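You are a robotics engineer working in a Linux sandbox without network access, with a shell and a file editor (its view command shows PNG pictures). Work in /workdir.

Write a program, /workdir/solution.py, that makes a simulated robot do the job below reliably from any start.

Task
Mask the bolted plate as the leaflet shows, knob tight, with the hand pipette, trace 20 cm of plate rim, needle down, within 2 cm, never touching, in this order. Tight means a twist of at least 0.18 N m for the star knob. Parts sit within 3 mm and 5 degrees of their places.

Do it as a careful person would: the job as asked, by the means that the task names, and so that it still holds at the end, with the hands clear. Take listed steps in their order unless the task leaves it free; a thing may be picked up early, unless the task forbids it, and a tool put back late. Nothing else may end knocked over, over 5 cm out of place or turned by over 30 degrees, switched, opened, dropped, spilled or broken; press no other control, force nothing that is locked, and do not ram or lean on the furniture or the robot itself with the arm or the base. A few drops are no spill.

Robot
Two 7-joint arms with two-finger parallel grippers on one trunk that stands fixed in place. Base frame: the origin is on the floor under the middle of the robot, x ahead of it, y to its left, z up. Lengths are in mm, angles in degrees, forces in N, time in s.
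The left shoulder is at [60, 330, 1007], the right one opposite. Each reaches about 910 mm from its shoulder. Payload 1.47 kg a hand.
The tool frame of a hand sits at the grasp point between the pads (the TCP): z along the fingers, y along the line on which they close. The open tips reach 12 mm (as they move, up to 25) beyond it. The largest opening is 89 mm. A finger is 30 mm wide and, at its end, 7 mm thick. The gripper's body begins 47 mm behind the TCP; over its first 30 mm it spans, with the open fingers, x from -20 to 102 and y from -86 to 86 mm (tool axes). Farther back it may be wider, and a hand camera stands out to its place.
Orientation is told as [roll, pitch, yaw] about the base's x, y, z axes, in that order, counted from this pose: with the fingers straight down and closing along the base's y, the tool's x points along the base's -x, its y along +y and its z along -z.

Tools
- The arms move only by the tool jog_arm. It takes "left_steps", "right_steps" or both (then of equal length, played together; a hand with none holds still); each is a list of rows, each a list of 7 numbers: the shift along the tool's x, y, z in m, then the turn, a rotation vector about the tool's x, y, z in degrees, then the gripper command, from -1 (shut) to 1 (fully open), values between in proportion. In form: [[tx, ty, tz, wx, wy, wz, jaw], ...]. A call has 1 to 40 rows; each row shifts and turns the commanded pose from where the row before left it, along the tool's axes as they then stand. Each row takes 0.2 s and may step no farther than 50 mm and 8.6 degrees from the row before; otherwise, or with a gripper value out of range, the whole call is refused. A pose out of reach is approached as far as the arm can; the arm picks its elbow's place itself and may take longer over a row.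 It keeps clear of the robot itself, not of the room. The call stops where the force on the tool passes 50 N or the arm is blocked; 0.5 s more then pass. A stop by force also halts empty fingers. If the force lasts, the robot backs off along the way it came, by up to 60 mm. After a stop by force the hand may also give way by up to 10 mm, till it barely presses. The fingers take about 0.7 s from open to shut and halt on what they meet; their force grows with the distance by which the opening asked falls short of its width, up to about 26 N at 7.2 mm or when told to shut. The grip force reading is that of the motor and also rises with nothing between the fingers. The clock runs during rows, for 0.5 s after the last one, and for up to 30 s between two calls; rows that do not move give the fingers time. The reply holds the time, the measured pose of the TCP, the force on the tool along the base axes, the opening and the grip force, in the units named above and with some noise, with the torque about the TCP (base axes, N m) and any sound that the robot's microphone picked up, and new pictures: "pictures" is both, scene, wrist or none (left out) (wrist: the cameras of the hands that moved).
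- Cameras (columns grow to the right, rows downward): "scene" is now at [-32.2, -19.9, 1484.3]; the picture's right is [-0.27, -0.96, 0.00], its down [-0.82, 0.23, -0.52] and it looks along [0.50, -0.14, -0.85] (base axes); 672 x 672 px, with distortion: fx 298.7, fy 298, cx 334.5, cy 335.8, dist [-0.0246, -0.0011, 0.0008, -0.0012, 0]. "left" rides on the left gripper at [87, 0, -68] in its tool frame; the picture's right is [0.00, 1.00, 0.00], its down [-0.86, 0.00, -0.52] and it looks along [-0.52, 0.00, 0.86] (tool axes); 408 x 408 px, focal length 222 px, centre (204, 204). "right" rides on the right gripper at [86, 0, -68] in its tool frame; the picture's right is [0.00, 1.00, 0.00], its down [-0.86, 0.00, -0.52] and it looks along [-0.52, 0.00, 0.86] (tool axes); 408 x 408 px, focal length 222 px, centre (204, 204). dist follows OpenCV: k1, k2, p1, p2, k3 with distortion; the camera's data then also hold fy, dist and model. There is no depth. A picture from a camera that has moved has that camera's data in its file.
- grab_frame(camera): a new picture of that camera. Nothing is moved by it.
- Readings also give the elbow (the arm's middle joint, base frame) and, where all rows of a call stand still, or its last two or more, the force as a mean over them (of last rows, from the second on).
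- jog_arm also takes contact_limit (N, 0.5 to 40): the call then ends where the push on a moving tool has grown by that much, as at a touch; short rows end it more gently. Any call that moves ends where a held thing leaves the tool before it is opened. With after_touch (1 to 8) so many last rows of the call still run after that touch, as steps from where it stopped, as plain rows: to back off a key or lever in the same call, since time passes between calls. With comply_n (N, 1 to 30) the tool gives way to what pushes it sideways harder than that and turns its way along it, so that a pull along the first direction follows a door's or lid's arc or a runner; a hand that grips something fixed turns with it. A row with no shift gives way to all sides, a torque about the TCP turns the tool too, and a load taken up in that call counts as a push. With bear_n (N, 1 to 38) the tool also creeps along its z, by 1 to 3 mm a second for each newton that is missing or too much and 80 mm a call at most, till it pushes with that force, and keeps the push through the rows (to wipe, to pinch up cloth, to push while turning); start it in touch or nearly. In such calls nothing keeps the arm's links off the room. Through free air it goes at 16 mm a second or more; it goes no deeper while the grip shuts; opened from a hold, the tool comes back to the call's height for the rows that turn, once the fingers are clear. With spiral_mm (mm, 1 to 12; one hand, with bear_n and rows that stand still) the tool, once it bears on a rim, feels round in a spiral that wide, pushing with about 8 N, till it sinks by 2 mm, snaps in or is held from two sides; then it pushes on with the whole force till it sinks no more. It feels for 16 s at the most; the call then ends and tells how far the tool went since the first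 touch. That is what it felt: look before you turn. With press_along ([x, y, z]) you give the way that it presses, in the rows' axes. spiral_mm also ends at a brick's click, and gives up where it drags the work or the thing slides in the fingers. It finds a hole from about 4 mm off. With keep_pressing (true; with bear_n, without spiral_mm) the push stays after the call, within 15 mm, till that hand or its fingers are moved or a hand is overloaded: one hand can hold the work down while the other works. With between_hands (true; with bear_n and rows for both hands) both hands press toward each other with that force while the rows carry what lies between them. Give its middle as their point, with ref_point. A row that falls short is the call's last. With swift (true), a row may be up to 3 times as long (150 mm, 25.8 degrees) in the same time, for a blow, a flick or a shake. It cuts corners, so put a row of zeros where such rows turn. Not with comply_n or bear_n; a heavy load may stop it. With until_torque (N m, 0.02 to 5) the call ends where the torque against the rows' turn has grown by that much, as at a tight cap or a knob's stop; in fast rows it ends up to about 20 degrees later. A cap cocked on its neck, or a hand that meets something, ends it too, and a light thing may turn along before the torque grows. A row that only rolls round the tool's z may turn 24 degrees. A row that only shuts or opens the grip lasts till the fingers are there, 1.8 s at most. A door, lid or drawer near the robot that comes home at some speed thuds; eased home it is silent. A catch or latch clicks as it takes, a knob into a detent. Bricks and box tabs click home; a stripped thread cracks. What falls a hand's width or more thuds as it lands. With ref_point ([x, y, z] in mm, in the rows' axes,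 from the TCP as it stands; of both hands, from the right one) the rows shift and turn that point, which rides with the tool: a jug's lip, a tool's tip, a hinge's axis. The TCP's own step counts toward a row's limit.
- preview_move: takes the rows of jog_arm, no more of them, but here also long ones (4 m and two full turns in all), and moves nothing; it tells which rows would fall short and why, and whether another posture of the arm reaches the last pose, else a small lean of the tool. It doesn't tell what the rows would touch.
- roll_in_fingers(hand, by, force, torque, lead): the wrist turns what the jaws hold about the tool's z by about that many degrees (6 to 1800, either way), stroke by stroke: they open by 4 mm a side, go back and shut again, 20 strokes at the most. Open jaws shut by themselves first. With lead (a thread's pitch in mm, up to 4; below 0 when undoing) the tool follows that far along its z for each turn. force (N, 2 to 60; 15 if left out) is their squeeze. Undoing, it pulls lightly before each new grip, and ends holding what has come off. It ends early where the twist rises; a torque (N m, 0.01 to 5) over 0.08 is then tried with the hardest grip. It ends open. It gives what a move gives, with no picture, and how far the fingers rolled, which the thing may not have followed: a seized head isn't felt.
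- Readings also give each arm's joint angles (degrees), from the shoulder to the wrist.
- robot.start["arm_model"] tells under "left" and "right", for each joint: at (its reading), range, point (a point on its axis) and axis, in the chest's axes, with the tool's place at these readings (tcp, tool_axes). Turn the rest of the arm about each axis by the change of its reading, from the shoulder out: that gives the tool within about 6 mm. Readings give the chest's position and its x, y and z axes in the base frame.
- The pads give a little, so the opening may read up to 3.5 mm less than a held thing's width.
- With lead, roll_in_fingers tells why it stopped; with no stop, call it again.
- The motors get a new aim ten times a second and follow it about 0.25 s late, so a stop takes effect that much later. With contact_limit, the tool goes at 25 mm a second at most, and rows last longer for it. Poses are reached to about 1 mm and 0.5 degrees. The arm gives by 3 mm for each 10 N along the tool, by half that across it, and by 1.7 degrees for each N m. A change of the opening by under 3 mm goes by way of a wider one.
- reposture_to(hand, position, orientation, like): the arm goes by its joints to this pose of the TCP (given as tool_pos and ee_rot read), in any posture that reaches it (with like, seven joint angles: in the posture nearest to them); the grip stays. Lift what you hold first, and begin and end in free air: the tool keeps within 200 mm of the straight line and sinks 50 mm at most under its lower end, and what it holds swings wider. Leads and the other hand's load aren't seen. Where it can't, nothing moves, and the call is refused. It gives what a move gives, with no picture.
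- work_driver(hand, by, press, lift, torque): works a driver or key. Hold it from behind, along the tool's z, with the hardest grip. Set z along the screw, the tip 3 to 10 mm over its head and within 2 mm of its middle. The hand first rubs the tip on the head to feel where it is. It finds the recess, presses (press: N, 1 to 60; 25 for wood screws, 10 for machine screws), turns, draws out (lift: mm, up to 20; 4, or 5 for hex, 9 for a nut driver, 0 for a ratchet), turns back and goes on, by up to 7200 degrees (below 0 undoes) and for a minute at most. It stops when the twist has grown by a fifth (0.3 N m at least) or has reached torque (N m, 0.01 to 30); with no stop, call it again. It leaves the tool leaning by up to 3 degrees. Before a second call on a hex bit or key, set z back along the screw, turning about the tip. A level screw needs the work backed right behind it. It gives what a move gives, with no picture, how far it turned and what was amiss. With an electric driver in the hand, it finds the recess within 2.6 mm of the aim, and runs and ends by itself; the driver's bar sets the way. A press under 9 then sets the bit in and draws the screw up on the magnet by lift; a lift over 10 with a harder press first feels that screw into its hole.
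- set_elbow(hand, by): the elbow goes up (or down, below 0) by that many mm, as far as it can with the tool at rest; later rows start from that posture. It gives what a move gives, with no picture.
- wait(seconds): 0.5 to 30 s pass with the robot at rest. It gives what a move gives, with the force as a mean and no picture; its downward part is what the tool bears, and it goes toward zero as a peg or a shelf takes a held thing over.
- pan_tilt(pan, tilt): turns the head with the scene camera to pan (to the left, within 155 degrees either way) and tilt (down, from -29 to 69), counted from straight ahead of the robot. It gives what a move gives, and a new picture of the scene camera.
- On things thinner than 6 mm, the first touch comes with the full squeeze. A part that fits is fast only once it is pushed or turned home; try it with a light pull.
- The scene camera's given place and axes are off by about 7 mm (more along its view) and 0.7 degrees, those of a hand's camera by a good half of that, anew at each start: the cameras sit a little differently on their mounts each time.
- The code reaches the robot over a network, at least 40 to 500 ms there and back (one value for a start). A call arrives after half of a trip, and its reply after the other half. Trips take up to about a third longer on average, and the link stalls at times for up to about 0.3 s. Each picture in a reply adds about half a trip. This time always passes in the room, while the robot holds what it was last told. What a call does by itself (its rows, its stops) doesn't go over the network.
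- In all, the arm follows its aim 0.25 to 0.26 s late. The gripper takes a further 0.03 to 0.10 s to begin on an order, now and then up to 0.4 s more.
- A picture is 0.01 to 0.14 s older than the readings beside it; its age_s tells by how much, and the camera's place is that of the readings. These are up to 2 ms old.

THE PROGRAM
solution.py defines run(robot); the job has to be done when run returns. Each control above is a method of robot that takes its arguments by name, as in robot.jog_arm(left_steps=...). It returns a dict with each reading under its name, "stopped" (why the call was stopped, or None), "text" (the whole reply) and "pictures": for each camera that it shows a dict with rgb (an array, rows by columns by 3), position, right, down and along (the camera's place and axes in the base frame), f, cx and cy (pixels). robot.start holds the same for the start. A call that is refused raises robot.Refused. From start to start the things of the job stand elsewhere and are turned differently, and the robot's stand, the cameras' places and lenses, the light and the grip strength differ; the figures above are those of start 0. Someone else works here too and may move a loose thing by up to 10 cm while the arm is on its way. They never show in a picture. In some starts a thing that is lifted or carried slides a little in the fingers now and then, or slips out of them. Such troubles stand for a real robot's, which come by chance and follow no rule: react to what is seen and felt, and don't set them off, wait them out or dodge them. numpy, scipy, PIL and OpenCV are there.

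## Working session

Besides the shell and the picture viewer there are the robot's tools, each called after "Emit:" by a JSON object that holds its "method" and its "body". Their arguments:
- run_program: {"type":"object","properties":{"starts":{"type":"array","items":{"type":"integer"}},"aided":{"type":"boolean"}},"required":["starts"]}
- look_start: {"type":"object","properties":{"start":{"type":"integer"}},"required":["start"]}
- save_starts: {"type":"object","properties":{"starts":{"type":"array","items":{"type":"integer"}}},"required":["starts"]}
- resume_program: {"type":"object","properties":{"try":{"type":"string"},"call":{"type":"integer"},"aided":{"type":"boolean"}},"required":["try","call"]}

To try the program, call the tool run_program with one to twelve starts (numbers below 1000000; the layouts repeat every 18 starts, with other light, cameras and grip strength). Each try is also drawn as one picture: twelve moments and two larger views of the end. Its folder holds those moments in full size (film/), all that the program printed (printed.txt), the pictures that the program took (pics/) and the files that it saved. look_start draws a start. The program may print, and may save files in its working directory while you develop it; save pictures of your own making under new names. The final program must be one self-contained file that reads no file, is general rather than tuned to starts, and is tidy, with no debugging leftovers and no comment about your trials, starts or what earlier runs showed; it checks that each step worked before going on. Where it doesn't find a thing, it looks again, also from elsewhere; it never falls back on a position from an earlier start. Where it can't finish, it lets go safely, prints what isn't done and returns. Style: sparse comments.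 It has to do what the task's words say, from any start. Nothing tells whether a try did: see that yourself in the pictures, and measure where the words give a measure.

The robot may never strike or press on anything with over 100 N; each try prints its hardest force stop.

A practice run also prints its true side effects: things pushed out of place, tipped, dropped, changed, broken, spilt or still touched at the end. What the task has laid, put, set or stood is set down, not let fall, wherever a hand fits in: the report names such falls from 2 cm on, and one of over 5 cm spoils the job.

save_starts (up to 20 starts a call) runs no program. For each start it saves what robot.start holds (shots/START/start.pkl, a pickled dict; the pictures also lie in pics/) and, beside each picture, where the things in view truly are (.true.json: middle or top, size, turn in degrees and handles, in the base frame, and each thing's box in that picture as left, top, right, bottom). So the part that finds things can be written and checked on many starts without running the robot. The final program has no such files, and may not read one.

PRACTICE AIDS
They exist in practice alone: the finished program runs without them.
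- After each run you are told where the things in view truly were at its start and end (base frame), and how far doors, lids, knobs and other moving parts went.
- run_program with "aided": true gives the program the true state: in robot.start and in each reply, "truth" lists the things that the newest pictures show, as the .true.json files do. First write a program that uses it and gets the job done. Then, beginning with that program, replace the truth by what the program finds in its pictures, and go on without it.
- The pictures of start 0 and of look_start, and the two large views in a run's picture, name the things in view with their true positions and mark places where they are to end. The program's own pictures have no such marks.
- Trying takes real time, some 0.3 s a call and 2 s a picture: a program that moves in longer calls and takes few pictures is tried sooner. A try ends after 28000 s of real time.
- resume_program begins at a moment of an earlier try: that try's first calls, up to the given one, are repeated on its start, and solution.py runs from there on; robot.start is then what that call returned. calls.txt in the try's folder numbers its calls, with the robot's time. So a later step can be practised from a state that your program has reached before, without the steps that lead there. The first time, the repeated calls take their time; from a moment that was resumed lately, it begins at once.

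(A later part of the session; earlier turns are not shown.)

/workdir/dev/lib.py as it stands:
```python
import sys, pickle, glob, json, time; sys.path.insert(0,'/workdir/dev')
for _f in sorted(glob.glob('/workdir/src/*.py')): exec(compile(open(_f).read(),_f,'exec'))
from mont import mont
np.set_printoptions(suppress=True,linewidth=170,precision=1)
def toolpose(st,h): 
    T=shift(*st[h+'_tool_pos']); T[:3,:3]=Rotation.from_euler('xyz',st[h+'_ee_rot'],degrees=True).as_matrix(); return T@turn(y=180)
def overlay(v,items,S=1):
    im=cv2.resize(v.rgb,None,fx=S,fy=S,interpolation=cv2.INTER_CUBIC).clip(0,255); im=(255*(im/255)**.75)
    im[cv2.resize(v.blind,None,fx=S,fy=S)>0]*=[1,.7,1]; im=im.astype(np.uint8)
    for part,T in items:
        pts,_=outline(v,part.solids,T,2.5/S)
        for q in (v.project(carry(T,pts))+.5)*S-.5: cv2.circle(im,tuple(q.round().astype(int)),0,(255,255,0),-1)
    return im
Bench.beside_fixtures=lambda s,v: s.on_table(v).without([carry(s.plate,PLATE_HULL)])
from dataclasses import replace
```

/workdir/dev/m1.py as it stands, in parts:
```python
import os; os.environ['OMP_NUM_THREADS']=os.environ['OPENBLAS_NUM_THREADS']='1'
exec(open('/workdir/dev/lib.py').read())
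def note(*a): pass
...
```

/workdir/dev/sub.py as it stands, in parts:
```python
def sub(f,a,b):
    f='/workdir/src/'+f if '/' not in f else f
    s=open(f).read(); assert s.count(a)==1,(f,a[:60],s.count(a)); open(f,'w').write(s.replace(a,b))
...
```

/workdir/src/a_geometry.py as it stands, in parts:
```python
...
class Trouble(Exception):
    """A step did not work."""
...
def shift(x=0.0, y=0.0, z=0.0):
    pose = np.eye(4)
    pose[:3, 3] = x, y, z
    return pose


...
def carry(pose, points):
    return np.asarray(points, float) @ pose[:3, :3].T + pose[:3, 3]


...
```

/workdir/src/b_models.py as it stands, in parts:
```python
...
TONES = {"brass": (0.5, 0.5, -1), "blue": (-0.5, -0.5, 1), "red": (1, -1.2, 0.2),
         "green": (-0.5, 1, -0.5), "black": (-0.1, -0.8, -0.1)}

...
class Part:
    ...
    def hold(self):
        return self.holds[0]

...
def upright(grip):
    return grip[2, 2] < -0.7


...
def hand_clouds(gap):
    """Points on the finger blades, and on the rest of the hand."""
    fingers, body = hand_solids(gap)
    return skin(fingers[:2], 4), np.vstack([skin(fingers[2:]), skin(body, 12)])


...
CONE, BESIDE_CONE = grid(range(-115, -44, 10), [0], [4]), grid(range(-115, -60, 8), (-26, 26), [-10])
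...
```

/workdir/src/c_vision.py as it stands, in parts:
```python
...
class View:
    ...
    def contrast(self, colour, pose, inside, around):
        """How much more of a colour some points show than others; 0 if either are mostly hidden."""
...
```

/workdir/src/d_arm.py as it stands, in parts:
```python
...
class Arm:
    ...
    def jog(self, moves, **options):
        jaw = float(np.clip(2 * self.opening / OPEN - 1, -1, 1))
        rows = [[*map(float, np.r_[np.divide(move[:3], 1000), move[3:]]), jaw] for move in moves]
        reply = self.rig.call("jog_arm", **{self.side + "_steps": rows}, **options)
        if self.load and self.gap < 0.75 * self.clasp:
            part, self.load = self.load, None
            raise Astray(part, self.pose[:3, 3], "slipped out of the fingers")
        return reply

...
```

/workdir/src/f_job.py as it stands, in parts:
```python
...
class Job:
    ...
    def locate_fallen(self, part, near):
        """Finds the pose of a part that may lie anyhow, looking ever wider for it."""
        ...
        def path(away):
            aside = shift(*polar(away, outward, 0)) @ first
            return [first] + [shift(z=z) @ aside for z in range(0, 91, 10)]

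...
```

```bash
cd /workdir && cat src/e_bench.py
```

```text
# The bench

class Bench:
    """What is known of the table and the things on it."""

    def __init__(self):
        self.plate = self.leaflet = None
        self.top = WORKSPACE
        self.loose = {part: [] for part in COUNTS}
        self.fitted = []
        self.rack = []

    @property
    def height(self):
        return TABLE if self.plate is None else self.plate[2, 3]

    def find_fixtures(self, view):
        for pose in search([view], PLATE, TABLE, WORKSPACE, 3):
            fit = fit_outline([view], PLATE, pose, (8, 8, 0, 0, 0, 4), reaches=(3, 2))
            if fit.borne > 0.6:
                self.plate = fit.pose
                self.find_furniture(view)
                return True
        return False

    def find_furniture(self, view):
        table = tabletop(view, self.plate)
        plan = lattice(WORKSPACE, 5) + [0, 0, self.height]
        pixels = view.project(plan)
        mask = np.uint8((sample(table, pixels) > 0.5) & view.shows(pixels))
        _, patches = cv2.connectedComponents(cv2.morphologyEx(mask, cv2.MORPH_OPEN, np.ones((7, 7))))
        points = plan[(patches > 0) & (np.bincount(patches.ravel())[patches] > 1500)][:, :2]
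        if len(points) > 5000:
            self.top = inset(points, 5)
        light = np.log(view.rgb.mean(-1) + 12)
        paper = 1 - table + np.clip(light - np.median(light[table > 0.5]), 0, 0.7)
        view = view.without([carry(self.plate, PLATE_HULL)])
        behind = carry(self.plate, grid((120, 400), (-330, 330), [0]))[:, :2]
        found = search([view], LEAFLET, self.height, behind, 1, [paper])
        self.leaflet = found[0] if found else self.leaflet

    @property
    def things(self):
        return [(part, pose) for part, poses in self.loose.items() for pose in poses] + self.fitted

    def obstacles(self, but=None):
        clouds = [carry(self.plate, PLATE_CLOUD), *self.rack]
        if self.leaflet is not None:
            clouds.append(carry(self.leaflet, EASEL_CLOUD))
        clouds += [carry(pose, part.cloud) for part, pose in self.things if pose is not but]
        return cKDTree(np.vstack(clouds))

    def on_table(self, view):
        """The view, blind to the leaflet and to all that lies beyond the table."""
        corners = np.c_[self.top, np.full(len(self.top), self.height)]
        border = np.linspace(corners, np.roll(corners, 1, 0), 20).reshape(-1, 3)
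        return view.without([] if self.leaflet is None else [carry(self.leaflet, EASEL)], border)

    def spot(self, view, part, region, count):
        """The poses of the parts of one kind that rest in a region, the surest first."""
        fits = [refine(view, part, rough)
                for rough in search([view], part, self.height + part.rest, region, count + 3)
                if within(self.top, rough[:3, 3])]
        poses = []
        for fit in sorted(fits, key=lambda fit: -fit.borne):
            if credible(view, part, fit) and all(distance(fit.pose, pose) > 15 for pose in poses):
                poses.append(fit.pose)
        return poses[:count]

    def notice(self, view, region):
        """Brings the loose things in a region up to date, and returns those that it sees."""
        view = self.on_table(view).without([carry(self.plate, PLATE_HULL)])
        seen = {}
        for part, total in COUNTS.items():
            count = total - sum(kind is part for kind, _ in self.fitted)
            seen[part] = self.spot(view, part, region, count) if count else []
            hidden = [pose for pose in self.loose[part]
                      if all(distance(pose, other) > 25 for other in seen[part])
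                      and not (within(region, pose[:3, 3]) and view.share(pose, part.cloud) > 0.9)]
            self.loose[part] = (seen[part] + hidden)[:count]
            if part is PIPETTE:
                view = view.without([carry(pose, part.solids[0]) for pose in seen[part]])
        return seen

    def floor(self, points):
        """The height of the table, or of the plate where that covers it."""
        local = carry(inv(self.plate), points).reshape(-1, 3)
        covered = norm(local[:, :2], axis=1) < RIM(heading(local.T))[:, 0]
        return self.height + (covered * DISH(local)).reshape(points.shape[:-1])

    def spot_fallen(self, views, part, region):
        """The pose of a part that lies anyhow in a region, on the table or on the plate."""
        known = [carry(pose, solid) for kind, pose in self.things if kind.colour == part.colour
                 for solid in kind.solids]
        views = [self.on_table(view).without(known) for view in views]
        rests = (part.rest,) if part in (DISC, PIPETTE) else (-6, 4, 18)
        roughs = [rough for rest in rests
                  for rough in search(views, part, lambda at: self.floor(at) + rest, region, 2)]
        fits = []
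        for rough, (z, y, x) in itertools.product(roughs, part.tumbles):
            guess = rough @ part.middle @ turn(z=z) @ turn(y=y) @ turn(x=x) @ inv(part.middle)
            fits.append(fit_outline(views, part, guess, (5, 5, 5, 15, 15, 15), reaches=(8, 5, 2.5)))

        def shown(fit, colour, inside, around):
            return np.median([view.contrast(colour, fit.pose, inside, around) for view in views])

        def merit(fit):
            if fit.borne < 0.3 or shown(fit, part.colour, part.inside, part.around) < part.contrast / 2:
                return 0.0
            cloud = carry(fit.pose, part.cloud)
            on_plate = self.floor(fit.pose[:3, 3]) > self.height
            sunk = ((self.floor(cloud) if on_plate else self.height) - cloud[:, 2]).max()
            hub = part is KNOB and shown(fit, "brass", circle(6, 0, 8), part.inside) > 0.4
            return fit.borne - 0.05 * max(sunk - 3 - 3 * on_plate, 0) + 0.03 * fit.pose[2, 2] + 0.2 * hub

        best = max(fits, key=merit, default=None)
        self.dev = [(merit(fit), fit) for fit in fits], views, roughs  # DEV
        return best.pose if best and merit(best) > 0.52 else None

    def forget(self, part, point):
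        self.loose[part] = [pose for pose in self.loose[part] if norm(pose[:3, 3] - point) > 15]


def around(point, radius):
    return (circle(radius, 0, 8) + point)[:, :2]


def refine(view, part, pose, freedom=(6, 6, 0)):
    scale = view.focal[0] / distance(view.pose, pose)
    reaches = np.maximum(np.array([7, 3, 1.5]) * scale, 2.5)
    freedom = (*freedom, 0, 0, 10 * (part.colour == "black"))
    offsets = [(0, 0), (8, 0), (-8, 0), (0, 7), (0, -7)] if freedom[0] > 1 else [(0, 0)]
    fits = []
    for offset, yaw in itertools.product(offsets, (0, 20, -20) if part is KNOB else (0,)):
        guess = pose @ shift(*offset) @ turn(z=yaw)
        fits.append(fit_outline([view], part, guess, freedom, reaches=reaches))
        if fits[-1].borne > 0.85:
            break
    return max(fits, key=lambda fit: fit.borne)


def credible(view, part, fit):
    if part is PIPETTE and view.contrast("black", fit.pose, BESIDE_CONE, CONE) < 0.2:
        return False
    return (fit.borne > (0.5 if part is PIPETTE else 0.65) and view.share(fit.pose, part.inside) > 0.7
            and view.contrast(part.colour, fit.pose, part.inside, part.around) > 0.7 * part.contrast)


def clearance(obstacles, points, enough=25.0):
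    return min(obstacles.query(points, distance_upper_bound=enough)[0].min(), enough)
```

```bash
cd /workdir && cat src/f_job.py
```

```text
# The job

Plan = namedtuple("Plan", "cost arm pose")
KNOB_TWIST = 0.3
TRACE_LENGTH = 280.0
NEEDLE_OUT, NEEDLE_UP = 7.0, 8.5


def cheapest(plans):
    return min(plans, key=lambda plan: plan.cost, default=Plan(np.inf, None, None))


def effort(arm, pose, opening, obstacles):
    """The cost of coming in along the tool to a pose; infinite if the hand does not fit."""
    clouds = hand_clouds(round(opening))
    cost = arm.strain(pose) + arm.strain(pose @ shift(z=-HOVER))
    if cost == np.inf or carry(pose, clouds[1])[:, 2].min() < TABLE + 6:
        return np.inf
    blades, rest = (min(clearance(obstacles, carry(pose @ shift(z=-back), points), enough)
                        for back in (0, 20, 45)) for points, enough in zip(clouds, (12, 20)))
    if blades < 2 or rest < 4:
        return np.inf
    return cost + (12 - blades) ** 2 / 15 + (20 - rest) ** 2 / 25


class Job:
    def __init__(self, robot):
        self.rig = Rig(robot)
        self.arms = [Arm(self.rig, side) for side in ("left", "right")]
        self.active = self.arms[1]
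        self.bench = Bench()
        self.origins = {}
        self.strays = {}
        self.head_mount = np.eye(4)
        self.glances = itertools.cycle([(-45, 52), (15, 52), (-15, 40)])

    @property
    def ready(self):
        return [arm for arm in self.arms if arm.plate is not None]

    def other(self, arm):
        return self.arms[arm is self.arms[0]]

    # Getting about

    def fly(self, arm, goal, stride=40.0):
        """Goes up as far as needed, across and down to a pose."""
        arm.straighten()
        start, end = arm.stance(arm.pose), arm.stance(goal)
        obstacles = None if self.bench.plate is None else self.bench.obstacles()
        for height in self.bench.height + np.arange(0, 361, 20):
            start[2], end[2] = max(start[2], height), max(end[2], height)
            poses = arm.sweep(start, end)
            if obstacles and all(clearance(obstacles, arm.cloud(pose), 30) == 30 for pose in poses):
                break
        arm.move(*poses, goal, stride=stride)

    def park(self, arm):
        parking = arm.pose_at((380, arm.sign * 65, ALOFT, 0, 0, 0))
        if distance(arm.pose, parking) > 30:
            self.fly(arm, parking)

    def travel(self, arm, goal, stride=40.0):
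        self.park(self.other(arm))
        self.active = arm
        self.fly(arm, goal, stride)

    # Looking

    def overlook(self):
        for arm in self.arms:
            self.park(arm)
        view = View(self.rig.picture("scene"), self.head_mount)
        return view.without([solid for arm in self.arms for solid in arm.solids()])

    def viewpoint(self, arm, target, away, twist=0, outward=0, leftward=0):
        """A pose from which the hand's camera sees a point."""
        bearing = heading(target - arm.shoulder)
        obstacles, hand = self.bench.obstacles(), np.vstack(hand_clouds(OPEN))
        for extra, farther in itertools.product((0, -10, -20, -30), (0, 40, 80)):
            pose = (shift(*target) @ turn(z=bearing) @ turn(-leftward, outward + extra)
                    @ turn(z=twist) @ shift(z=away + farther) @ HELD)
            if arm.strain(pose) < 6 and clearance(obstacles, carry(pose, hand), 40) == 40:
                return pose
        return None

    def tour(self, arm, target, away, angles):
        """Pictures of a point from several sides; none if most of these are out of reach."""
        stations = [self.viewpoint(arm, target, away, *angle) for angle in angles]
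        stations = [pose for pose in stations if pose is not None]
        views = []
        for pose in stations if len(stations) > 0.6 * len(angles) else ():
            self.travel(arm, pose)
            arm.set_opening(OPEN)
            views.append(arm.look())
        return views

    def calibrate(self, arm):
        """Measures the plate, and the mount of a hand's camera, from several sides."""
        views = self.tour(arm, carry(self.bench.plate, [70, 0, 45]), 135,
                          ((-110, 0, 0), (-50, -25, 0), (0, 0, 22), (50, 0, -22), (110, 0, 0)))
        if not views:
            return
        for plate in search(views[:1], PLATE, self.bench.height, around(self.bench.plate[:3, 3], 70), 2):
            fit = fit_outline(views, PLATE, plate, (10, 10, 3, 0, 0, 4), (4, 4, 4, 0.5, 0.5, 0.5),
                              reaches=(12, 8, 5, 3, 2))
            note('calib', arm.side, round(fit.borne, 2), fit.pose[:3, 3], round(heading(fit.pose[:, 0]), 2), difference(np.eye(4), fit.mount))  # DEV
            if fit.borne > 0.6:
                arm.mount = arm.mount @ fit.mount
                arm.plate = self.bench.plate = fit.pose
                return

    def survey(self):
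        view = self.overlook()
        if not self.bench.find_fixtures(view):
            pan, tilt = next(self.glances)
            self.rig.call("pan_tilt", pan=pan, tilt=tilt)
            raise Trouble("the plate was not found")
        rough = self.bench.plate
        for arm in self.arms:
            self.calibrate(arm)
        if not self.ready:
            raise Trouble("the plate could not be measured")
        mount = inv(view.pose) @ self.bench.plate @ inv(rough) @ view.pose
        self.head_mount = mount @ fit_outline([View(view.picture, mount)], PLATE, self.bench.plate,
                                              (0,) * 6, (8, 8, 15, 0.7, 0.7, 0.7), (3, 2)).mount
        view = View(view.picture, self.head_mount)
        self.bench.find_furniture(view)
        seen = self.bench.notice(view, self.bench.top)
        self.bench.rack = [carry(pose, RACK_PATCH) for pose in seen[RED] + seen[GREEN]]

    def inspect(self, point, away, twists=(0,)):
        """Pictures of a point from the nearer hand."""
        for arm in sorted(self.ready, key=lambda arm: norm(point - arm.shoulder)
                          - 200 * (arm is self.active)):
            views = self.tour(arm, point, away, [[twist] for twist in twists])
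            if views:
                return views
        return []

    def spots(self, near):
        """Places round the plate, the nearest to a point first."""
        spots = carry(self.bench.plate, polar(360, np.array([75, 112, -112, -75, 45, -45]), 0))
        return sorted(spots, key=lambda spot: norm(spot - near))

    def locate(self, part):
        """Finds a resting part with a hand's camera, looking ever wider for it."""
        def leads():
            yield from [pose[:3, 3] for pose in self.bench.loose[part]]
            self.bench.notice(self.overlook(), self.bench.top)
            yield from [pose[:3, 3] for pose in self.bench.loose[part]]
            yield from self.spots(carry(self.bench.plate, [0, -900 if part.colour == "black" else 900, 0]))

        for point in leads():
            for view in self.inspect(point, 170):
                if self.bench.notice(view, around(point, 220))[part]:
                    return
        raise Astray(part, self.bench.plate[:3, 3], "was not found")

    def locate_fallen(self, part, near):
        """Finds the pose of a part that may lie anyhow, looking ever wider for it."""
        def leads():
            yield np.r_[near[:2], self.bench.floor(near)]
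            pose = self.bench.spot_fallen([self.overlook()], part, self.bench.top)
            yield from [] if pose is None else [pose[:3, 3]]
            yield carry(self.bench.plate, [30, 0, 30])
            yield from self.spots(near)

        def find(point, away, radius):
            views = self.inspect(point, away, (-100, 0, 100))
            return self.bench.spot_fallen(views, part, around(point, radius)) if views else None

        self.bench.forget(part, near)
        for point in leads():
            pose = find(point, 160, 200)
            if pose is not None:
                pose = find(pose[:3, 3], 70 if part.handle else 130, 30)
            note('fallen', part.name, point, pose is not None and pose[:3, [3, 2]].T.ravel() * [1, 1, 1, 100, 100, 100])  # DEV
            if pose is not None:
                return pose
        raise Trouble(f"the {part.name} was not found again")

    # Handling

    def plan_seat(self, arm, part, seat, grip):
        """The best way to turn a part for its seat."""
        obstacles = self.bench.obstacles()
        seats = [seat @ turn(z=spin) for spin in part.spins]
        return cheapest(Plan(effort(arm, pose @ inv(grip), part.width + 10, obstacles), arm, pose)
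                        for pose in seats)

    def plan_home(self, arm, part, grip):
        """The best way to set a part down where it was; the knob may also go where the disc was."""
        return cheapest(self.plan_seat(arm, part, pose, grip) for kind, pose in self.origins.items()
                        if kind is part or (kind, part) == (DISC, KNOB))

    def plan_grasp(self, part, pose, hold, errands, spins=None):
        obstacles = self.bench.obstacles(but=pose)
        plans = []
        for spin, lean in itertools.product(spins or part.spins, part.leans):
            grasp = pose @ turn(z=spin) @ turn(x=lean) @ inv(hold.grip)
            tilt = np.degrees(np.arccos(np.clip(-grasp[2, 2], -1, 1)))
            if tilt > 60:
                continue
            lowest = min(carry(grasp, hand_clouds(round(gap))[0])[:, 2].min()
                         for gap in (hold.width, hold.opening))
            grasp = grasp @ shift(z=min(lowest - self.bench.height - 4, 0))
            plans += [Plan(effort(arm, grasp, hold.opening, obstacles) + errand + (lean / 8) ** 2
                           + (tilt / 15) ** 2 + 3 * (arm is not self.active), arm, grasp)
                      for arm, errand in errands.items() if errand < np.inf]
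        return cheapest(plans)

    def errands(self, part, hold, place):
        """What it costs each hand to get a part from this hold to its place on the plate."""
        if not upright(hold.grip):
            return {arm: self.plan_home(self.other(arm), part, part.hold.grip).cost
                    for arm in self.ready}
        return {arm: 0 if place is None else self.plan_seat(arm, part, arm.plate @ place, hold.grip).cost
                for arm in self.ready}

    def fetch(self, part, place=None):
        """Gets a part into a hand that can take it to its place on the plate."""
        arm = next((arm for arm in self.arms if arm.load is part), None)
        if arm is None and part in self.strays:
            arm = self.retrieve(part, place)
        if arm is not None and not upright(arm.grip):
            self.put_back(self.hand_over(arm))
            arm = None
        return arm or self.pick(part, place)

    def pick(self, part, place):
        """Picks up a part that rests as it should."""
        sure = part.colour != "black"
        for _ in range(5):
            if not (sure and self.bench.loose[part]):
                self.locate(part)
            plans = []
            for hold in part.holds:
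                if all(plan.cost > 20 for plan, _, _ in plans):
                    errands = self.errands(part, hold, place)
                    plans += [(self.plan_grasp(part, pose, hold, errands), pose, hold)
                              for pose in self.bench.loose[part]]
            (cost, arm, grasp), pose, hold = min(plans, key=lambda entry: entry[0].cost)
            sure = cost < np.inf
            note('plan', part.name, arm and arm.side, round(cost, 1), pose[:3, 3], arm and arm.stance(grasp))  # DEV
            if not sure:
                continue
            arm.opening = part.opening
            self.travel(arm, grasp @ shift(z=-HOVER))
            seen = self.bench.notice(arm.look(), around(pose[:3, 3], 150))[part]
            sure = bool(seen)
            seen = [other for other in seen if distance(other, pose) < 12]
            if not seen:
                continue
            pose = seen[0]
            planned = heading((inv(pose) @ grasp)[:, 0])
            spin = min(part.spins, key=lambda spin: abs(wrap(spin - planned)))
            cost, _, grasp = self.plan_grasp(part, pose, hold, {arm: 0}, [spin])
            check('seen', part, pose, cost)  # DEV
            if cost < np.inf and self.grasp(arm, part, pose, grasp, hold):
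                self.origins[part] = arm.source
                self.lift(arm)
                return arm
        raise Astray(part, pose[:3, 3], "could not be picked up")

    def retrieve(self, part, place):
        """Picks up a part that has gone astray, by whichever hold its pose allows."""
        pose = self.locate_fallen(part, self.strays.pop(part))
        plans = [(self.plan_grasp(part, pose, hold, self.errands(part, hold, place)), hold)
                 for hold in part.holds + part.makeshifts]
        (cost, arm, grasp), hold = min(plans, key=lambda entry: entry[0].cost)
        note('plan stray', part.name, arm and arm.side, np.array([plan.cost for plan, _ in plans]), arm and arm.stance(grasp))  # DEV
        if cost < np.inf:
            arm.opening = hold.opening
            self.travel(arm, grasp @ shift(z=-HOVER))
            if self.grasp(arm, part, pose, grasp, hold):
                self.origins.setdefault(part, arm.source)
                self.lift(arm)
                return arm
        raise Astray(part, pose[:3, 3], "could not be picked up again")

    def grasp(self, arm, part, pose, grasp, hold):
        """Goes down on a part and grips it, unless it has been moved meanwhile."""
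        arm.move(grasp @ shift(z=-HOVER + 10), stride=10)
        if not arm.follow([grasp @ shift(z=-8), grasp], 5, contact_limit=6):
            fit = refine(arm.look(), part, pose, (6, 6, 0) if upright(hold.grip) else (0.2, 0.2, 0.2))
            miss = (inv(arm.pose) @ fit.pose)[:3, 3] - hold.grip[:3, 3]
            check('close', part, fit.pose, 100 * fit.borne, *miss)  # DEV
            hold = hold._replace(grip=shift(miss[0], 0, miss[2]) @ hold.grip)
            if fit.borne > 0.4 and norm(miss[:2]) < 4 and arm.clutch(part, hold):
                arm.source = arm.pose @ arm.grip
                self.bench.forget(part, pose[:3, 3])
                return True
        note('grasp failed', arm.gap)  # DEV
        arm.back_off()
        return False

    def hand_over(self, giver):
        """Passes a part in a makeshift hold to the other hand, and returns the hand that has it."""
        part, taker = giver.load, self.other(giver)
        hold = part.hold._replace(grip=shift(z=5) @ part.hold.grip)
        plans = []
        for ahead, lean, twist in itertools.product((420, 480), (35, 50, 70, 90), range(-120, 121, 30)):
            offer = shift(ahead, 0, ALOFT - 80) @ turn(x=-giver.sign * lean) @ turn(z=twist) @ HELD
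            hand = cKDTree(giver.cloud(offer, loaded=False))
            for spin in part.spins:
                grasp = offer @ giver.grip @ turn(z=spin) @ inv(hold.grip)
                slant = 2 * (1 + offer[2, 2]) ** 2 + 2 * (1 + grasp[2, 2]) ** 2
                cost = giver.strain(offer) + effort(taker, grasp, hold.opening, hand) + slant
                plans.append(Plan(cost, taker, (offer, spin)))
        cost, _, (offer, spin) = cheapest(plans)
        if cost == np.inf:
            return giver
        self.travel(giver, offer, 25)
        self.gauge(giver)
        grasp = giver.pose @ giver.grip @ turn(z=spin) @ inv(hold.grip)
        note('handover', round(cost, 1), spin, giver.stance(offer), taker.stance(grasp))  # DEV
        taker.opening = hold.opening
        self.fly(taker, grasp @ shift(z=-2 * HOVER))
        taker.move(grasp @ shift(z=-25), stride=15)
        met = not taker.follow([grasp @ shift(z=-6), grasp], 4, contact_limit=6)
        taker.look(), giver.look()  # DEV
        if met and taker.clutch(part, hold):
            taker.source = giver.source
            giver.release()
        for arm in (taker, giver):
            arm.back_off(80)
        if giver.load:
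            raise Trouble(f"the other hand missed the {part.name}")
        return taker

    def lift(self, arm):
        """Raises the load, going away from the plate if the rim is in the way."""
        obstacles = self.bench.obstacles()
        first = arm.pose @ shift(z=-14)
        outward = heading(first[:3, 3] - self.bench.plate[:3, 3])

        def path(away):
            aside = shift(*polar(away, outward, 0)) @ first
            return [first] + [shift(z=z) @ aside for z in range(0, 91, 10)]

        away = max((0, 15, 30, 45), key=lambda away: min(
            clearance(obstacles, arm.cloud(pose), 12) for pose in path(away)[1:]))
        arm.move(*path(away)[:6], stride=12)

    def gauge(self, arm):
        """Measures where the load sits between the fingers, in case it has slid."""
        fit = fit_held(arm.look(), arm.load, arm.pose @ arm.grip)
        held(arm, fit)  # DEV
        change = difference(arm.pose @ arm.grip, fit.pose)
        if fit.borne > 0.4 and (norm(change[:3]) > 2 or norm(change[3:]) > 2.5):
            arm.grip = inv(arm.pose) @ fit.pose

    def present(self, arm, place, stand_off):
        """Brings the load to just over its seat, and returns the seat as the load is turned."""
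        cost, _, seat = self.plan_seat(arm, arm.load, arm.plate @ place, arm.grip)
        if cost == np.inf:
            raise Trouble(f"there is no room to put the {arm.load.name} in")
        self.travel(arm, arm.bringing(seat @ shift(z=stand_off + 35)))
        self.gauge(arm)
        for _ in range(3):
            for extra in (8, 3, 0):
                arm.move(arm.bringing(seat @ shift(z=stand_off + extra)), stride=4, contact_limit=10)
            miss = (inv(seat) @ arm.pose @ arm.grip)[:2, 3]
            note('  lined', miss)  # DEV
            if norm(miss) < 0.8:
                break
        return seat

    def press(self, arm, seat, depth, force):
        """Goes in to a height over the seat or to a touch, and returns the height reached."""
        arm.follow([arm.bringing(seat @ shift(z=depth))], 1.5, contact_limit=force)
        note('  press', force, (inv(seat) @ arm.pose @ arm.grip)[:3, 3], self.rig.sounds[-1:], arm.pose[:3, :3].T @ arm.reading('force'))  # DEV
        return arm.height_over(seat)

    def feel_in(self, arm, seat, force, width):
        arm.jog(np.zeros((3, 6)), bear_n=force, spiral_mm=width)
        note('  feel', (inv(seat) @ arm.pose @ arm.grip)[:3, 3], self.rig.sounds[-1:])  # DEV
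        return arm.height_over(seat)

    def leave(self, arm, part, seat):
        """Lets go, backs off, and makes sure that the part sits in its place."""
        def seated(view):
            fit = refine(view, part, seat, (0.3, 0.3, 5))
            note('  left', part.name, round(fit.borne, 2), (inv(seat) @ fit.pose)[:3, 3])  # DEV
            return fit.borne > 0.5 and distance(fit.pose, seat) < 3.5

        arm.release()
        arm.back_off()
        if self.rig.popped or not (seated(arm.look())
                                   or any(map(seated, self.inspect(seat[:3, 3], 110, (-70, 0, 70))))):
            raise Astray(part, seat[:3, 3], "does not sit in its place")
        self.bench.fitted.append((part, seat))

    def put_back(self, arm):
        """Sets the load down in its own place if it can, or else where it was picked up."""
        part = arm.load
        cost, _, home = self.plan_home(arm, part, arm.grip)
        home = home if cost < np.inf else arm.source
        self.travel(arm, arm.bringing(shift(z=HOVER) @ home), 25)
        self.gauge(arm)
        for height in (25, 18):
            arm.move(arm.bringing(shift(z=height) @ home), stride=8)
        arm.follow([arm.bringing(shift(z=-8) @ home)], 1.5, contact_limit=5)
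        note('  put', (arm.pose @ arm.grip - home)[:3, 3])  # DEV
        self.bench.loose[part].append(home)
        arm.release()
        arm.back_off()

    # The steps

    def fit_disc(self):
        place = STUD @ shift(z=DISC_SEAT)
        arm = self.fetch(DISC, place)
        seat = self.present(arm, place, STUD_TOP - DISC_SEAT + 4)
        height = self.press(arm, seat, -8, 5)
        if height > 12:
            self.feel_in(arm, seat, 8, 5)
            height = self.press(arm, seat, -8, 5)
        if height > 12:
            arm.give_up("the disc did not go down the stud")
        self.leave(arm, DISC, seat)

    def fit_knob(self):
        place = STUD @ shift(z=KNOB_SEAT)
        arm = self.fetch(KNOB, place)
        seat = self.present(arm, place, STUD_TOP - KNOB_SEAT + 4)
        start = THREAD_START - KNOB_SEAT
        height = self.press(arm, seat, start - 6, 8)
        if height > start + 2.5:
            height = self.feel_in(arm, seat, 8, 4)
        if height > start + 5.5:
            arm.give_up("the knob did not find the thread")
        square = seat @ shift(z=start) @ inv(KNOB.hold.grip)
        if norm(difference(arm.pose, square)) > 3.5:
            arm.release()
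            arm.move(square, stride=4)
        arm.load, arm.grip = None, KNOB.hold.grip
        rolled, stopped = arm.roll(1200, lead=THREAD_PITCH, torque=KNOB_TWIST)
        if "torque" not in stopped or rolled * THREAD_PITCH / 360 < start - 3:
            arm.roll(-1200, lead=-THREAD_PITCH)
            if arm.gap < KNOB.width + 3:
                arm.clutch(KNOB, KNOB.hold)
            arm.give_up("the knob did not run home")
        self.leave(arm, KNOB, seat)

    def fit_bung(self, part, ring):
        arm = self.fetch(part, ring)
        seat = self.present(arm, ring, 14)
        self.rig.sounds.clear()
        height = self.press(arm, seat, -3, 9)
        if not self.rig.clicked and height > 2:
            self.feel_in(arm, seat, 10, 4)
        if not self.rig.clicked:
            self.press(arm, seat, -8, 16)
        if not self.rig.clicked:
            arm.give_up("a bung did not click")
        self.leave(arm, part, seat)

    def plan_trace(self, arm):
        """Poses of the pipette that lead its needle along a stretch of the rim.

        The hand points along the rim as well as it can: a pipette that tips between the fingers
        then swings its needle along the rim, and not into it.
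        """
        obstacles = self.bench.obstacles()
        tips = carry(arm.plate, rim(np.arange(-125, 126, 2.5), NEEDLE_OUT, NEEDLE_UP))
        tangents = heading(-arm.sign * gaussian_filter1d(tips, 4, axis=0, order=1, mode="nearest").T)
        lengths = np.r_[0, np.cumsum(norm(np.diff(tips, axis=0), axis=1))]
        hand = carry(inv(arm.grip), hand_clouds(round(arm.gap))[1][::3])
        bulk = np.vstack([hand, PIPETTE.cloud[PIPETTE.cloud[:, 0] > -100][::5]])
        plans = []
        for slant in range(-60, 61, 15):
            poses = [shift(*tip) @ turn(z=tangent + slant) @ turn(y=-90) @ shift(*-NEEDLE_TIP)
                     for tip, tangent in zip(tips, tangents)]
            costs = np.repeat([arm.strain(arm.bringing(pose))
                               + (40 - clearance(obstacles, carry(pose, bulk), 40)) ** 2 / 40
                               for pose in poses[::2]], 2)
            for first, last in enumerate(np.searchsorted(lengths, lengths + TRACE_LENGTH)):
                if last < len(poses):
                    cost = costs[first:last + 1].max() + (slant / 20) ** 2
                    plans.append(Plan(cost, arm, poses[first:last + 1]))
        note('trace', cheapest(plans).cost, [carry(cheapest(plans).pose[i], NEEDLE_TIP) for i in (0, -1)], [round(heading(-cheapest(plans).pose[i][:, 2])) for i in (0, -1)])  # DEV
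        cost, _, poses = cheapest(plans)
        if cost == np.inf:
            self.put_back(arm)
            raise Trouble("the rim is out of reach")
        return poses

    def trace(self):
        arm = self.fetch(PIPETTE)
        poses = self.plan_trace(arm)
        edge = carry(arm.plate, rim(np.arange(0, 360, 0.5)))
        self.travel(arm, arm.bringing(shift(z=40) @ poses[0]), 25)
        self.gauge(arm)
        farthest = 0.0
        for first in range(0, len(poses), 5):
            arm.move(*map(arm.bringing, poses[first:first + 5]), stride=10)
            self.gauge(arm)
            farthest = max(farthest, norm(edge - carry(arm.pose @ arm.grip, NEEDLE_TIP), axis=1).min())
        arm.move(shift(z=45) @ arm.pose, stride=15)
        note('traced', farthest)  # DEV
        if farthest > 17:
            raise Trouble("the needle strayed from the rim")

    def return_pipette(self):
        arm = self.fetch(PIPETTE)
        self.put_back(arm)
        fit = refine(arm.look(), PIPETTE, self.origins[PIPETTE])
        note('  left pipette', round(fit.borne, 2), (inv(self.origins[PIPETTE]) @ fit.pose)[:3, 3])  # DEV
        if fit.borne < 0.4:
            self.locate(PIPETTE)
            if distance(self.bench.loose[PIPETTE][0], self.origins[PIPETTE]) > 25:
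                raise Trouble("the pipette is not back in its place")

    def empty_hands(self):
        for arm in self.arms:
            if arm.load:
                self.put_back(arm)

    def persevere(self, action, tries=6):
        for tried in range(1, tries + 1):
            try:
                if tried == 4:
                    self.empty_hands()
                return action()
            except Trouble as trouble:
                note('AGAIN', trouble)  # DEV
                if isinstance(trouble, Astray):
                    self.strays[trouble.part] = trouble.point
                if tried == tries:
                    raise
                print(f"Trying again: {trouble}.")

    def finish(self):
        with suppress(Trouble):
            self.empty_hands()
        for arm in self.arms:
            with suppress(Trouble):
                self.park(arm)


def run(robot):
    job = Job(robot)
    steps = [("find the plate", job.survey), ("put the disc on", job.fit_disc),
             ("tighten the knob", job.fit_knob)]
    for number, ring in enumerate(RINGS):
        part = RED if number < COUNTS[RED] else GREEN
        steps.append((f"click a {part.name} into ring {number + 1}", partial(job.fit_bung, part, ring)))
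    steps += [("trace the rim", job.trace), ("put the pipette back", job.return_pipette)]
    try:
        while steps:
            job.persevere(steps[0][1])
            del steps[0]
    except Trouble as trouble:
        print(f"Stopped: {trouble}. Not done: {', '.join(name for name, _ in steps)}.")
    job.finish()
```

```bash
cd /workdir && cat dev/sub.py dev/build.sh && cat dev/x2.py && cat dev/sum.py && sed -n 1,200p dev/wrap.py
```

```text
def sub(f,a,b):
    f='/workdir/src/'+f if '/' not in f else f
    s=open(f).read(); assert s.count(a)==1,(f,a[:60],s.count(a)); open(f,'w').write(s.replace(a,b))
def cut(f,a,z,b):
    """replace from a up to (not including) z"""
    f='/workdir/src/'+f if '/' not in f else f
    s=open(f).read(); assert s.count(a)==1,(f,a[:60],s.count(a)); i=s.index(a); j=s.index(z,i+1) if z else len(s); open(f,'w').write(s[:i]+b+s[j:])
cd /workdir; if [ "$1" = final ]; then cat src/*.py | grep -v "# DEV$" > solution.py; else cat src/*.py dev/wrap.py $1 > solution.py; fi; python3 -c "import solution"; rm -rf __pycache__

def _run(robot):
    job = Job(robot); rng = np.random.default_rng(int(robot.start['left_tool_pos'][0]))
    pending = {}
    lift = Job.lift
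    def lift2(self, arm):
        lift(self, arm)
        if arm.load in pending:
            part = arm.load; share, place = pending.pop(part); a = arm.pose
            goal = arm.plate @ place @ shift(z=80) @ inv(arm.grip) if place is not None else arm.plate @ shift(100, -100, 150) @ HELD
            s0, s1 = arm.stance(a), arm.stance(goal); s = s0 + (s1 - s0) * share; s[3:] = s0[3:]
            s[2] = max(s0[2] + 15 + 40 * share, 880 * (share > .3)); job.travel(arm, arm.pose_at(s))
            arm.opening = min(arm.gap + 25, 89); arm.jog([[1, 0, 0, 0, 0, 0]] * 4); note('DROP', part.name, share, arm.pose[:3, 3])
            arm.set_opening(0.0)
    Job.lift = lift2
    def attempt(action, part=None, share=None, place=None):
        if share is not None: pending[part] = (share, place)
        try: job.persevere(action, 4); note('STEP OK', part and part.name)
        except Trouble as e:
            note('STEP FAILED', e); job.strays.clear()
            for arm in job.arms:
                if arm.load: job.put_back(arm)
    job.survey()
    attempt(job.fit_disc, DISC, rng.choice([.02, .4, .8]), STUD @ shift(z=DISC_SEAT))
    attempt(job.fit_knob, KNOB, rng.choice([.02, .15, .5, .8]), STUD @ shift(z=KNOB_SEAT))
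    for n, share in ((0, .05), (5, .6)):
        part = RED if n < 5 else GREEN
        attempt(partial(job.fit_bung, part, RINGS[n]), part, share, RINGS[n])
    attempt(job.trace, PIPETTE, rng.choice([.02, .5, .9]))
    attempt(job.return_pipette)
    job.finish()
import sys,re,glob
for r in sorted(glob.glob(sys.argv[1])):
    print('==',r[5:])
    for l in open(r+'/log.txt'):
        l=l.rstrip()
        m=re.search(r'gauge \[(.*?)\] (\S+) .*true \[(.*)\] tilt (\S+) vs (\S+)',l)
        if m:
            g=list(map(float,m[1].split())); v=list(map(float,m[3].split()))
            if max(map(abs,v))<2.2 and abs(float(m[4])-float(m[5]))<2 and max(map(abs,g))<2.5 and float(m[2])>.5: continue
        elif re.search(r'left (disc|knob|pipette|\w+ bung) ',l):
            m=re.search(r' (\S+) \[(.*)\]',l.split('left')[1]); v=list(map(float,m[2].split()))
            if float(m[1])>.7 and max(map(abs,v))<2: continue
        elif not re.search(r'gauge|AGAIN|failed|feel|traced|thud|pop|crack|left the tool|plan .* inf',l): continue
        print(re.sub(r' +',' ',l).replace('array','')[:int(sys.argv[2]) if len(sys.argv)>2 else 130])


# ---- development wrapper ----
import pickle as _pickle, time as _time
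np.set_printoptions(suppress=True, linewidth=200, precision=1)
_run = run
class _Proxy:
    def __init__(s, r): s.r = r; s.start = r.start; s.Refused = r.Refused; s.n = 0; s.st = dict(r.start); s.log = open('log.txt', 'w'); s.truth = None
    def __getattr__(s, name):
        def f(**k):
            o = getattr(s.r, name)(**k); s.st.update(o)
            if name == 'grab_frame':
                c = k['camera']; s.truth = o.get('truth')
                _pickle.dump(dict(pic=o['pictures'][c], truth=o.get('truth'), st={a: b for a, b in s.st.items() if a not in ('pictures', 'truth', 'text')}), open(f'v_{s.n:03d}_{c}.pkl', 'wb'))
                print('PIC', s.n, c, file=s.log); s.n += 1
            else:
                h = k.get('hand') or ('left' if 'left_steps' in k else 'right')
                rows = k.get(h + '_steps', [])
                print(name, h[0], len(rows), {a: b for a, b in k.items() if 'steps' not in a and a != 'hand'} or '', 't', s.st['time_s'], s.st[h + '_tool_pos'], s.st[h + '_ee_rot'], 'F', s.st[h + '_force'], 'gap', s.st[h + '_finger_gap'], 'q', [round(q) for q in s.st[h + '_joint angles']], o.get('heard') or '', o.get('stopped') or '', file=s.log)
            s.log.flush()
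            return o
        return f
def run(robot):
    global PROXY
    PROXY = _Proxy(robot); t = _time.process_time()
    try: _run(PROXY)
    except Trouble as e: print('TROUBLE', e)
    finally: print('cpu', round(_time.process_time() - t), 'sim', PROXY.st['time_s'], 'pics', PROXY.n)
def note(*a):
    print(f"[{PROXY.n}]", *a, file=PROXY.log); PROXY.log.flush()
def _true(part, near):
    t = [t for t in PROXY.truth or [] if part.name.split()[-1] in t['name']]
    return min(t, key=lambda t: norm(t['centre'] - near)) if t else None
_MID = dict(disc=[0, 0, 11], knob=[0, 0, 11.5], bung=[0, 0, 6], pipette=[-48.5, 0, 0])
def check(tag, part, pose, *a):
    c = carry(pose, _MID[part.name.split()[-1]]); t = _true(part, c)
    note(' ', tag, part.name, c, t and f"err {c - t['centre']}", *[round(x, 1) for x in a])
def held(arm, fit):
    m = _MID[arm.load.name.split()[-1]]; c = carry(arm.pose @ arm.grip, m); t = _true(arm.load, c)
    d = difference(arm.pose @ arm.grip, fit.pose)
    if arm.load is PIPETTE and t and t['tilt'] < 30:
        e = carry(arm.plate, rim(np.arange(0, 360, 0.25), 1.3)); tip = carry(fit.pose, NEEDLE_TIP); k = norm(e - tip, axis=1).argmin()
        note('   needle', tip, 'to edge', tip - e[k], 'true foot', t['foot_top_z'][0])
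    note('  gauge', d[[0, 2, 4]], round(fit.borne, 2), 'gap', arm.gap, t and f"true {(arm.pose @ arm.grip)[:3, :3].T @ (t['centre'] - c)} tilt {t['tilt']} vs {np.degrees(np.arccos(np.clip((arm.pose @ arm.grip)[2, 2 if arm.load is not PIPETTE else 0], -1, 1))):.1f}")
```

```bash
cd /workdir && grep -h -i "left the\|leaves" runs/*/log.txt | sed 's/.*gap/gap/' | sort | uniq -c | sort -rn | head -20; ls runs | tail -30; grep -n "left the" runs/*/log.txt | head -5 | cut -c1-260
```

```text
      1 gap 0.0 q [38, 31, 9, 86, -5, 63, 16] thud stopped in row 7 (right hand): the held thing left the tool; the commanded pose is now the measured one
      1 gap 0.0 q [-38, -5, -8, 148, -1, 37, 13]  stopped in row 1 (right hand): the held thing left the tool; the commanded pose is now the measured one
      1 gap 0.0 q [-15, 9, -15, 131, 10, 72, -92]  stopped in row 1 (right hand): the held thing left the tool; the commanded pose is now the measured one
      1 [32] AGAIN the right hand fell short: stopped in row 1 (right hand): the held thing left the tool; the commanded pose is now the measured one
013_start29
013_start32
013_start33
013_start34
013_start35
014_start18
014_start22
014_start32
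015_start22
015_start23
015_start32
016_start14
016_start16
016_start18
016_start19
016_start21
016_start22
016_start27
016_start28
016_start30
016_start31
016_start32
016_start39
017_start40
017_start57
018_start23
018_start41
018_start42
018_start43
018_start44
runs/012_start7/log.txt:44:jog_arm r 15  t 105.0 [499.0, 98.4, 900.1] [-0.2, 0.4, -148.8] F [1.5, -1.4, 1.1] gap 0.0 q [38, 31, 9, 86, -5, 63, 16] thud stopped in row 7 (right hand): the held thing left the tool; the commanded pose is now the measured one
runs/013_start19/log.txt:79:jog_arm r 17  t 177.8 [316.4, -593.9, 827.9] [0.2, 0.0, 122.3] F [-0.1, 0.1, 1.4] gap 0.0 q [-38, -5, -8, 148, -1, 37, 13]  stopped in row 1 (right hand): the held thing left the tool; the commanded pose is now the measured one
runs/018_start43/log.txt:142:jog_arm r 27  t 338.0 [347.8, -462.2, 828.1] [-31.5, 5.2, -125.5] F [-0.6, 0.7, 0.1] gap 0.0 q [-15, 9, -15, 131, 10, 72, -92]  stopped in row 1 (right hand): the held thing left the tool; the commanded pose is now the measured one
runs/018_start43/log.txt:143:[32] AGAIN the right hand fell short: stopped in row 1 (right hand): the held thing left the tool; the commanded pose is now the measured one
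```

```bash
cd /workdir && sed -n 128,150p runs/018_start43/log.txt | cut -c1-230; echo; sed -n 74,84p runs/013_start19/log.txt | cut -c1-230
```

```text
jog_arm r 16  t 303.9 [342.6, -439.7, 902.6] [0.1, 0.1, 158.8] F [-0.6, 0.7, 0.0] gap 88.7 q [-32, -29, 11, 155, 6, 54, -5]  
PIC 29 right
jog_arm r 16  t 308.2 [340.2, -439.5, 821.9] [-0.1, 0.1, -101.2] F [-0.8, -0.1, 0.3] gap 88.7 q [-13, -17, -10, 162, -5, 36, -97]  
PIC 30 right
[31] fallen knob [ 451.7 -514.   739.5] [ 336.3 -441.3  754.    57.6   81.2    9. ]
[31] plan stray knob right [ inf  inf  inf  inf  inf  inf 15.5 13.6 12.5 10.9  8.6  7.1] [309.5 -24.2 775.7  22.1  23.2  80.3]
jog_arm r 8  t 329.6 [362.7, -476.4, 821.9] [-31.8, 5.1, -125.3] F [-0.1, -0.8, 0.5] gap 27.8 q [-15, 14, -16, 126, 10, 73, -94]  
jog_arm r 1  t 330.4 [360.3, -473.6, 813.6] [-31.8, 5.1, -125.2] F [0.3, -0.6, -0.3] gap 27.8 q [-15, 14, -15, 127, 11, 71, -94]  
jog_arm r 10 {'contact_limit': 6} t 333.1 [343.1, -457.5, 776.4] [-31.6, 5.2, -125.5] F [-0.7, 0.2, -0.2] gap 27.8 q [-15, 15, -14, 133, 12, 64, -95]  
PIC 31 right
[32]   close knob [ 342.1 -432.6  755.6] err [-0.9 -0.6 -1.4] 59.6 -0.8 -1.2 6.6
jog_arm r 1  t 334.9 [343.1, -457.9, 777.5] [-31.7, 5.3, -125.5] F [-1.2, 0.7, 2.1] gap 17.5 q [-15, 15, -14, 133, 12, 64, -95]  
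jog_arm r 7  t 337.1 [347.8, -462.2, 828.3] [-31.4, 5.3, -125.5] F [0.3, -0.5, -0.3] gap 0.0 q [-15, 9, -15, 131, 10, 72, -92]  
[32] AGAIN the knob slipped out of the fingers
jog_arm r 27  t 338.0 [347.8, -462.2, 828.1] [-31.5, 5.2, -125.5] F [-0.6, 0.7, 0.1] gap 0.0 q [-15, 9, -15, 131, 10, 72, -92]  stopped in row 1 (right hand): the held thing left the tool; the commanded pose is now the measured on
[32] AGAIN the right hand fell short: stopped in row 1 (right hand): the held thing left the tool; the commanded pose is now the measured one
jog_arm r 19  t 342.5 [220.4, -675.0, 1079.4] [-0.1, 0.0, 115.0] F [0.9, 0.4, -0.4] gap 0.0 q [-36, -21, -24, 118, -8, 82, 8]  
PIC 32 scene
reposture_to r 0 {'position': [220.39999999999995, -675.0, 1080.0], 'orientation': [1.2722218725854067e-14, -1.2722218725854067e-14, 114.92135662346331], 'like': [-65.07864337653669, 0, 0, 110, 0, 75, 0]} t 357.1 [220.2, -674.5, 1
jog_arm r 13  t 360.5 [505.9, -500.2, 907.6] [0.3, -0.2, 159.5] F [1.4, 0.3, 0.4] gap 0.0 q [-41, 6, 21, 121, -3, 54, 2]  
jog_arm r 1  t 361.9 [505.7, -500.4, 907.7] [0.3, -0.1, 159.4] F [0.5, 0.6, 0.1] gap 88.6 q [-41, 6, 21, 121, -3, 54, 2]  
PIC 33 right
[34] plan knob right 3.7 [ 390.  -400.   739.5] [338.7 -13.4 777.   20.   -0.9 -79.1]

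jog_arm r 10 {'contact_limit': 6} t 172.1 [316.0, -593.3, 772.3] [0.2, -0.2, 122.3] F [0.3, 0.5, -0.6] gap 54.0 q [-38, 4, -7, 150, 1, 26, 11]  
PIC 17 right
[18]   close knob [ 314.4 -592.6  751. ] err [-0.6  0.4 -1. ] 92.2 -1.3 0.9
jog_arm r 1  t 173.7 [315.7, -593.1, 771.9] [0.2, -0.2, 122.3] F [0.0, -0.4, 0.4] gap 33.2 q [-38, 4, -7, 150, 1, 26, 11]  
jog_arm r 7  t 175.9 [315.7, -593.2, 826.3] [0.2, -0.3, 122.3] F [-0.2, 0.3, -1.0] gap 33.2 q [-38, -5, -8, 149, -1, 37, 13]  
jog_arm r 17  t 177.8 [316.4, -593.9, 827.9] [0.2, 0.0, 122.3] F [-0.1, 0.1, 1.4] gap 0.0 q [-38, -5, -8, 148, -1, 37, 13]  stopped in row 1 (right hand): the held thing left the tool; the commanded pose is now the measured one
[18] AGAIN the knob slipped out of the fingers
PIC 18 left
PIC 19 right
jog_arm r 10  t 182.6 [220.4, -675.3, 1079.2] [0.1, -0.1, 115.0] F [-0.5, -0.9, -0.3] gap 0.0 q [-45, -20, -16, 118, -6, 82, 5]  
PIC 20 scene
```

```bash
cd /workdir && cat > /tmp/p.py <<'EOF'
import sys; sys.path.insert(0,'/workdir/dev')
from sub import *
sub('b_models.py','''"green": (-0.5, 1, -0.5), "black": (-0.1, -0.8, -0.1)}''','''"green": (-0.5, 1, -0.5), "black": (-0.1, -0.8, -0.1), "white": (0.7, 0, 0.3)}''')
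sub('e_bench.py','''view.contrast("black", fit.pose, BESIDE_CONE, CONE) < 0.2''','''view.contrast("white", fit.pose, CONE, BESIDE_CONE) < 0.2''')
sub('f_job.py','''            if tilt > 60:
                continue
            lowest = min(carry(grasp, hand_clouds(round(gap))[0])[:, 2].min()
                         for gap in (hold.width, hold.opening))
            grasp = grasp @ shift(z=min(lowest - self.bench.height - 4, 0))
''','''            lowest = min(carry(grasp, hand_clouds(round(gap))[0])[:, 2].min()
                         for gap in (hold.width, hold.opening))
            raised = max(self.bench.height + 4 - lowest, 0)
            if tilt > 60 or (raised > 2.5 and not upright(hold.grip)):
                continue
            grasp = grasp @ shift(z=-raised)
''')
sub('f_job.py','''        raise Trouble(f"the {part.name} was not found again")
''','''        del self.strays[part]
        raise Trouble(f"the {part.name} was not found again")
''')
sub('f_job.py','''self.locate_fallen(part, self.strays.pop(part))''','''self.locate_fallen(part)''')
sub('f_job.py','''    def locate_fallen(self, part, near):
        """Finds the pose of a part that may lie anyhow, looking ever wider for it."""
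''','''    def locate_fallen(self, part):
        """Finds the pose of a part that may lie anyhow, looking ever wider for it."""
        near = self.strays[part]

''')
sub('f_job.py','''                self.origins.setdefault(part, arm.source)
''','''                del self.strays[part]
                self.origins.setdefault(part, arm.source)
''')
sub('d_arm.py','''        if self.load and self.gap < 0.75 * self.clasp:
''','''        if self.load and (self.gap < 0.75 * self.clasp or "left the tool" in str(reply["stopped"])):
''')
EOF
python3 /tmp/p.py && grep -rn "locate_fallen" dev/*.py | head; cat dev/m1.py | head -50
```

```text
import os; os.environ['OMP_NUM_THREADS']=os.environ['OPENBLAS_NUM_THREADS']='1'
exec(open('/workdir/dev/lib.py').read())
def note(*a): pass
class R: start=pickle.load(open('/workdir/shots/14/start.pkl','rb'))
job=Job(R()); B=job.bench; B.plate=shift(413.8,-149.4,739.4)
for a in job.arms: a.plate=B.plate
B.fitted=[(DISC,B.plate@STUD@shift(z=DISC_SEAT)),(KNOB,B.plate@STUD@shift(z=KNOB_SEAT))]
cases=[(RED,[441,-67.7,780.4],[-73,-62.7,27.4]),(GREEN,[382.3-49.5,-288.7+150,784.8],[-.8,-95.8,-28.7]),(GREEN,[446.7,-72.1,782.7],[87.4,48.2,-5.6]),(GREEN,[363,-124.4,790.2],[-14.4,95.8,-25])]
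for part,p,ax in cases:
    pose=shift(*p)@swing(np.array(ax)/norm(ax))
    print(part.name,p,'over floor',(carry(pose,part.cloud)[:,2]-B.floor(carry(pose,part.cloud))).min().round(1))
    height,width=part.handle
    for x,z,op in [(11,21,10),(6,21,10),(11.5,21.5,9),(0,21,10)]:
        t=time.time()
        c=[job.plan_grasp(part,pose,Hold(shift(x*np.sign(pitch),0,z)@turn(y=pitch)@shift(z=-height),width,width+op),{a:0 for a in job.arms}).cost for pitch in (-120,-105,-90,-76,-60,-40,40,60,76,90,105,120)]
        print('  ',x,z,op,np.array(c),round(time.time()-t,1))
```

```bash
cd /workdir && bash dev/build.sh && timeout 560 python3 dev/mock.py 14 2>&1 | tail -5 | cut -c1-200
```

```text
cpu 151 sim 434.6 pics 69
14  lowest clearance 17.7
```

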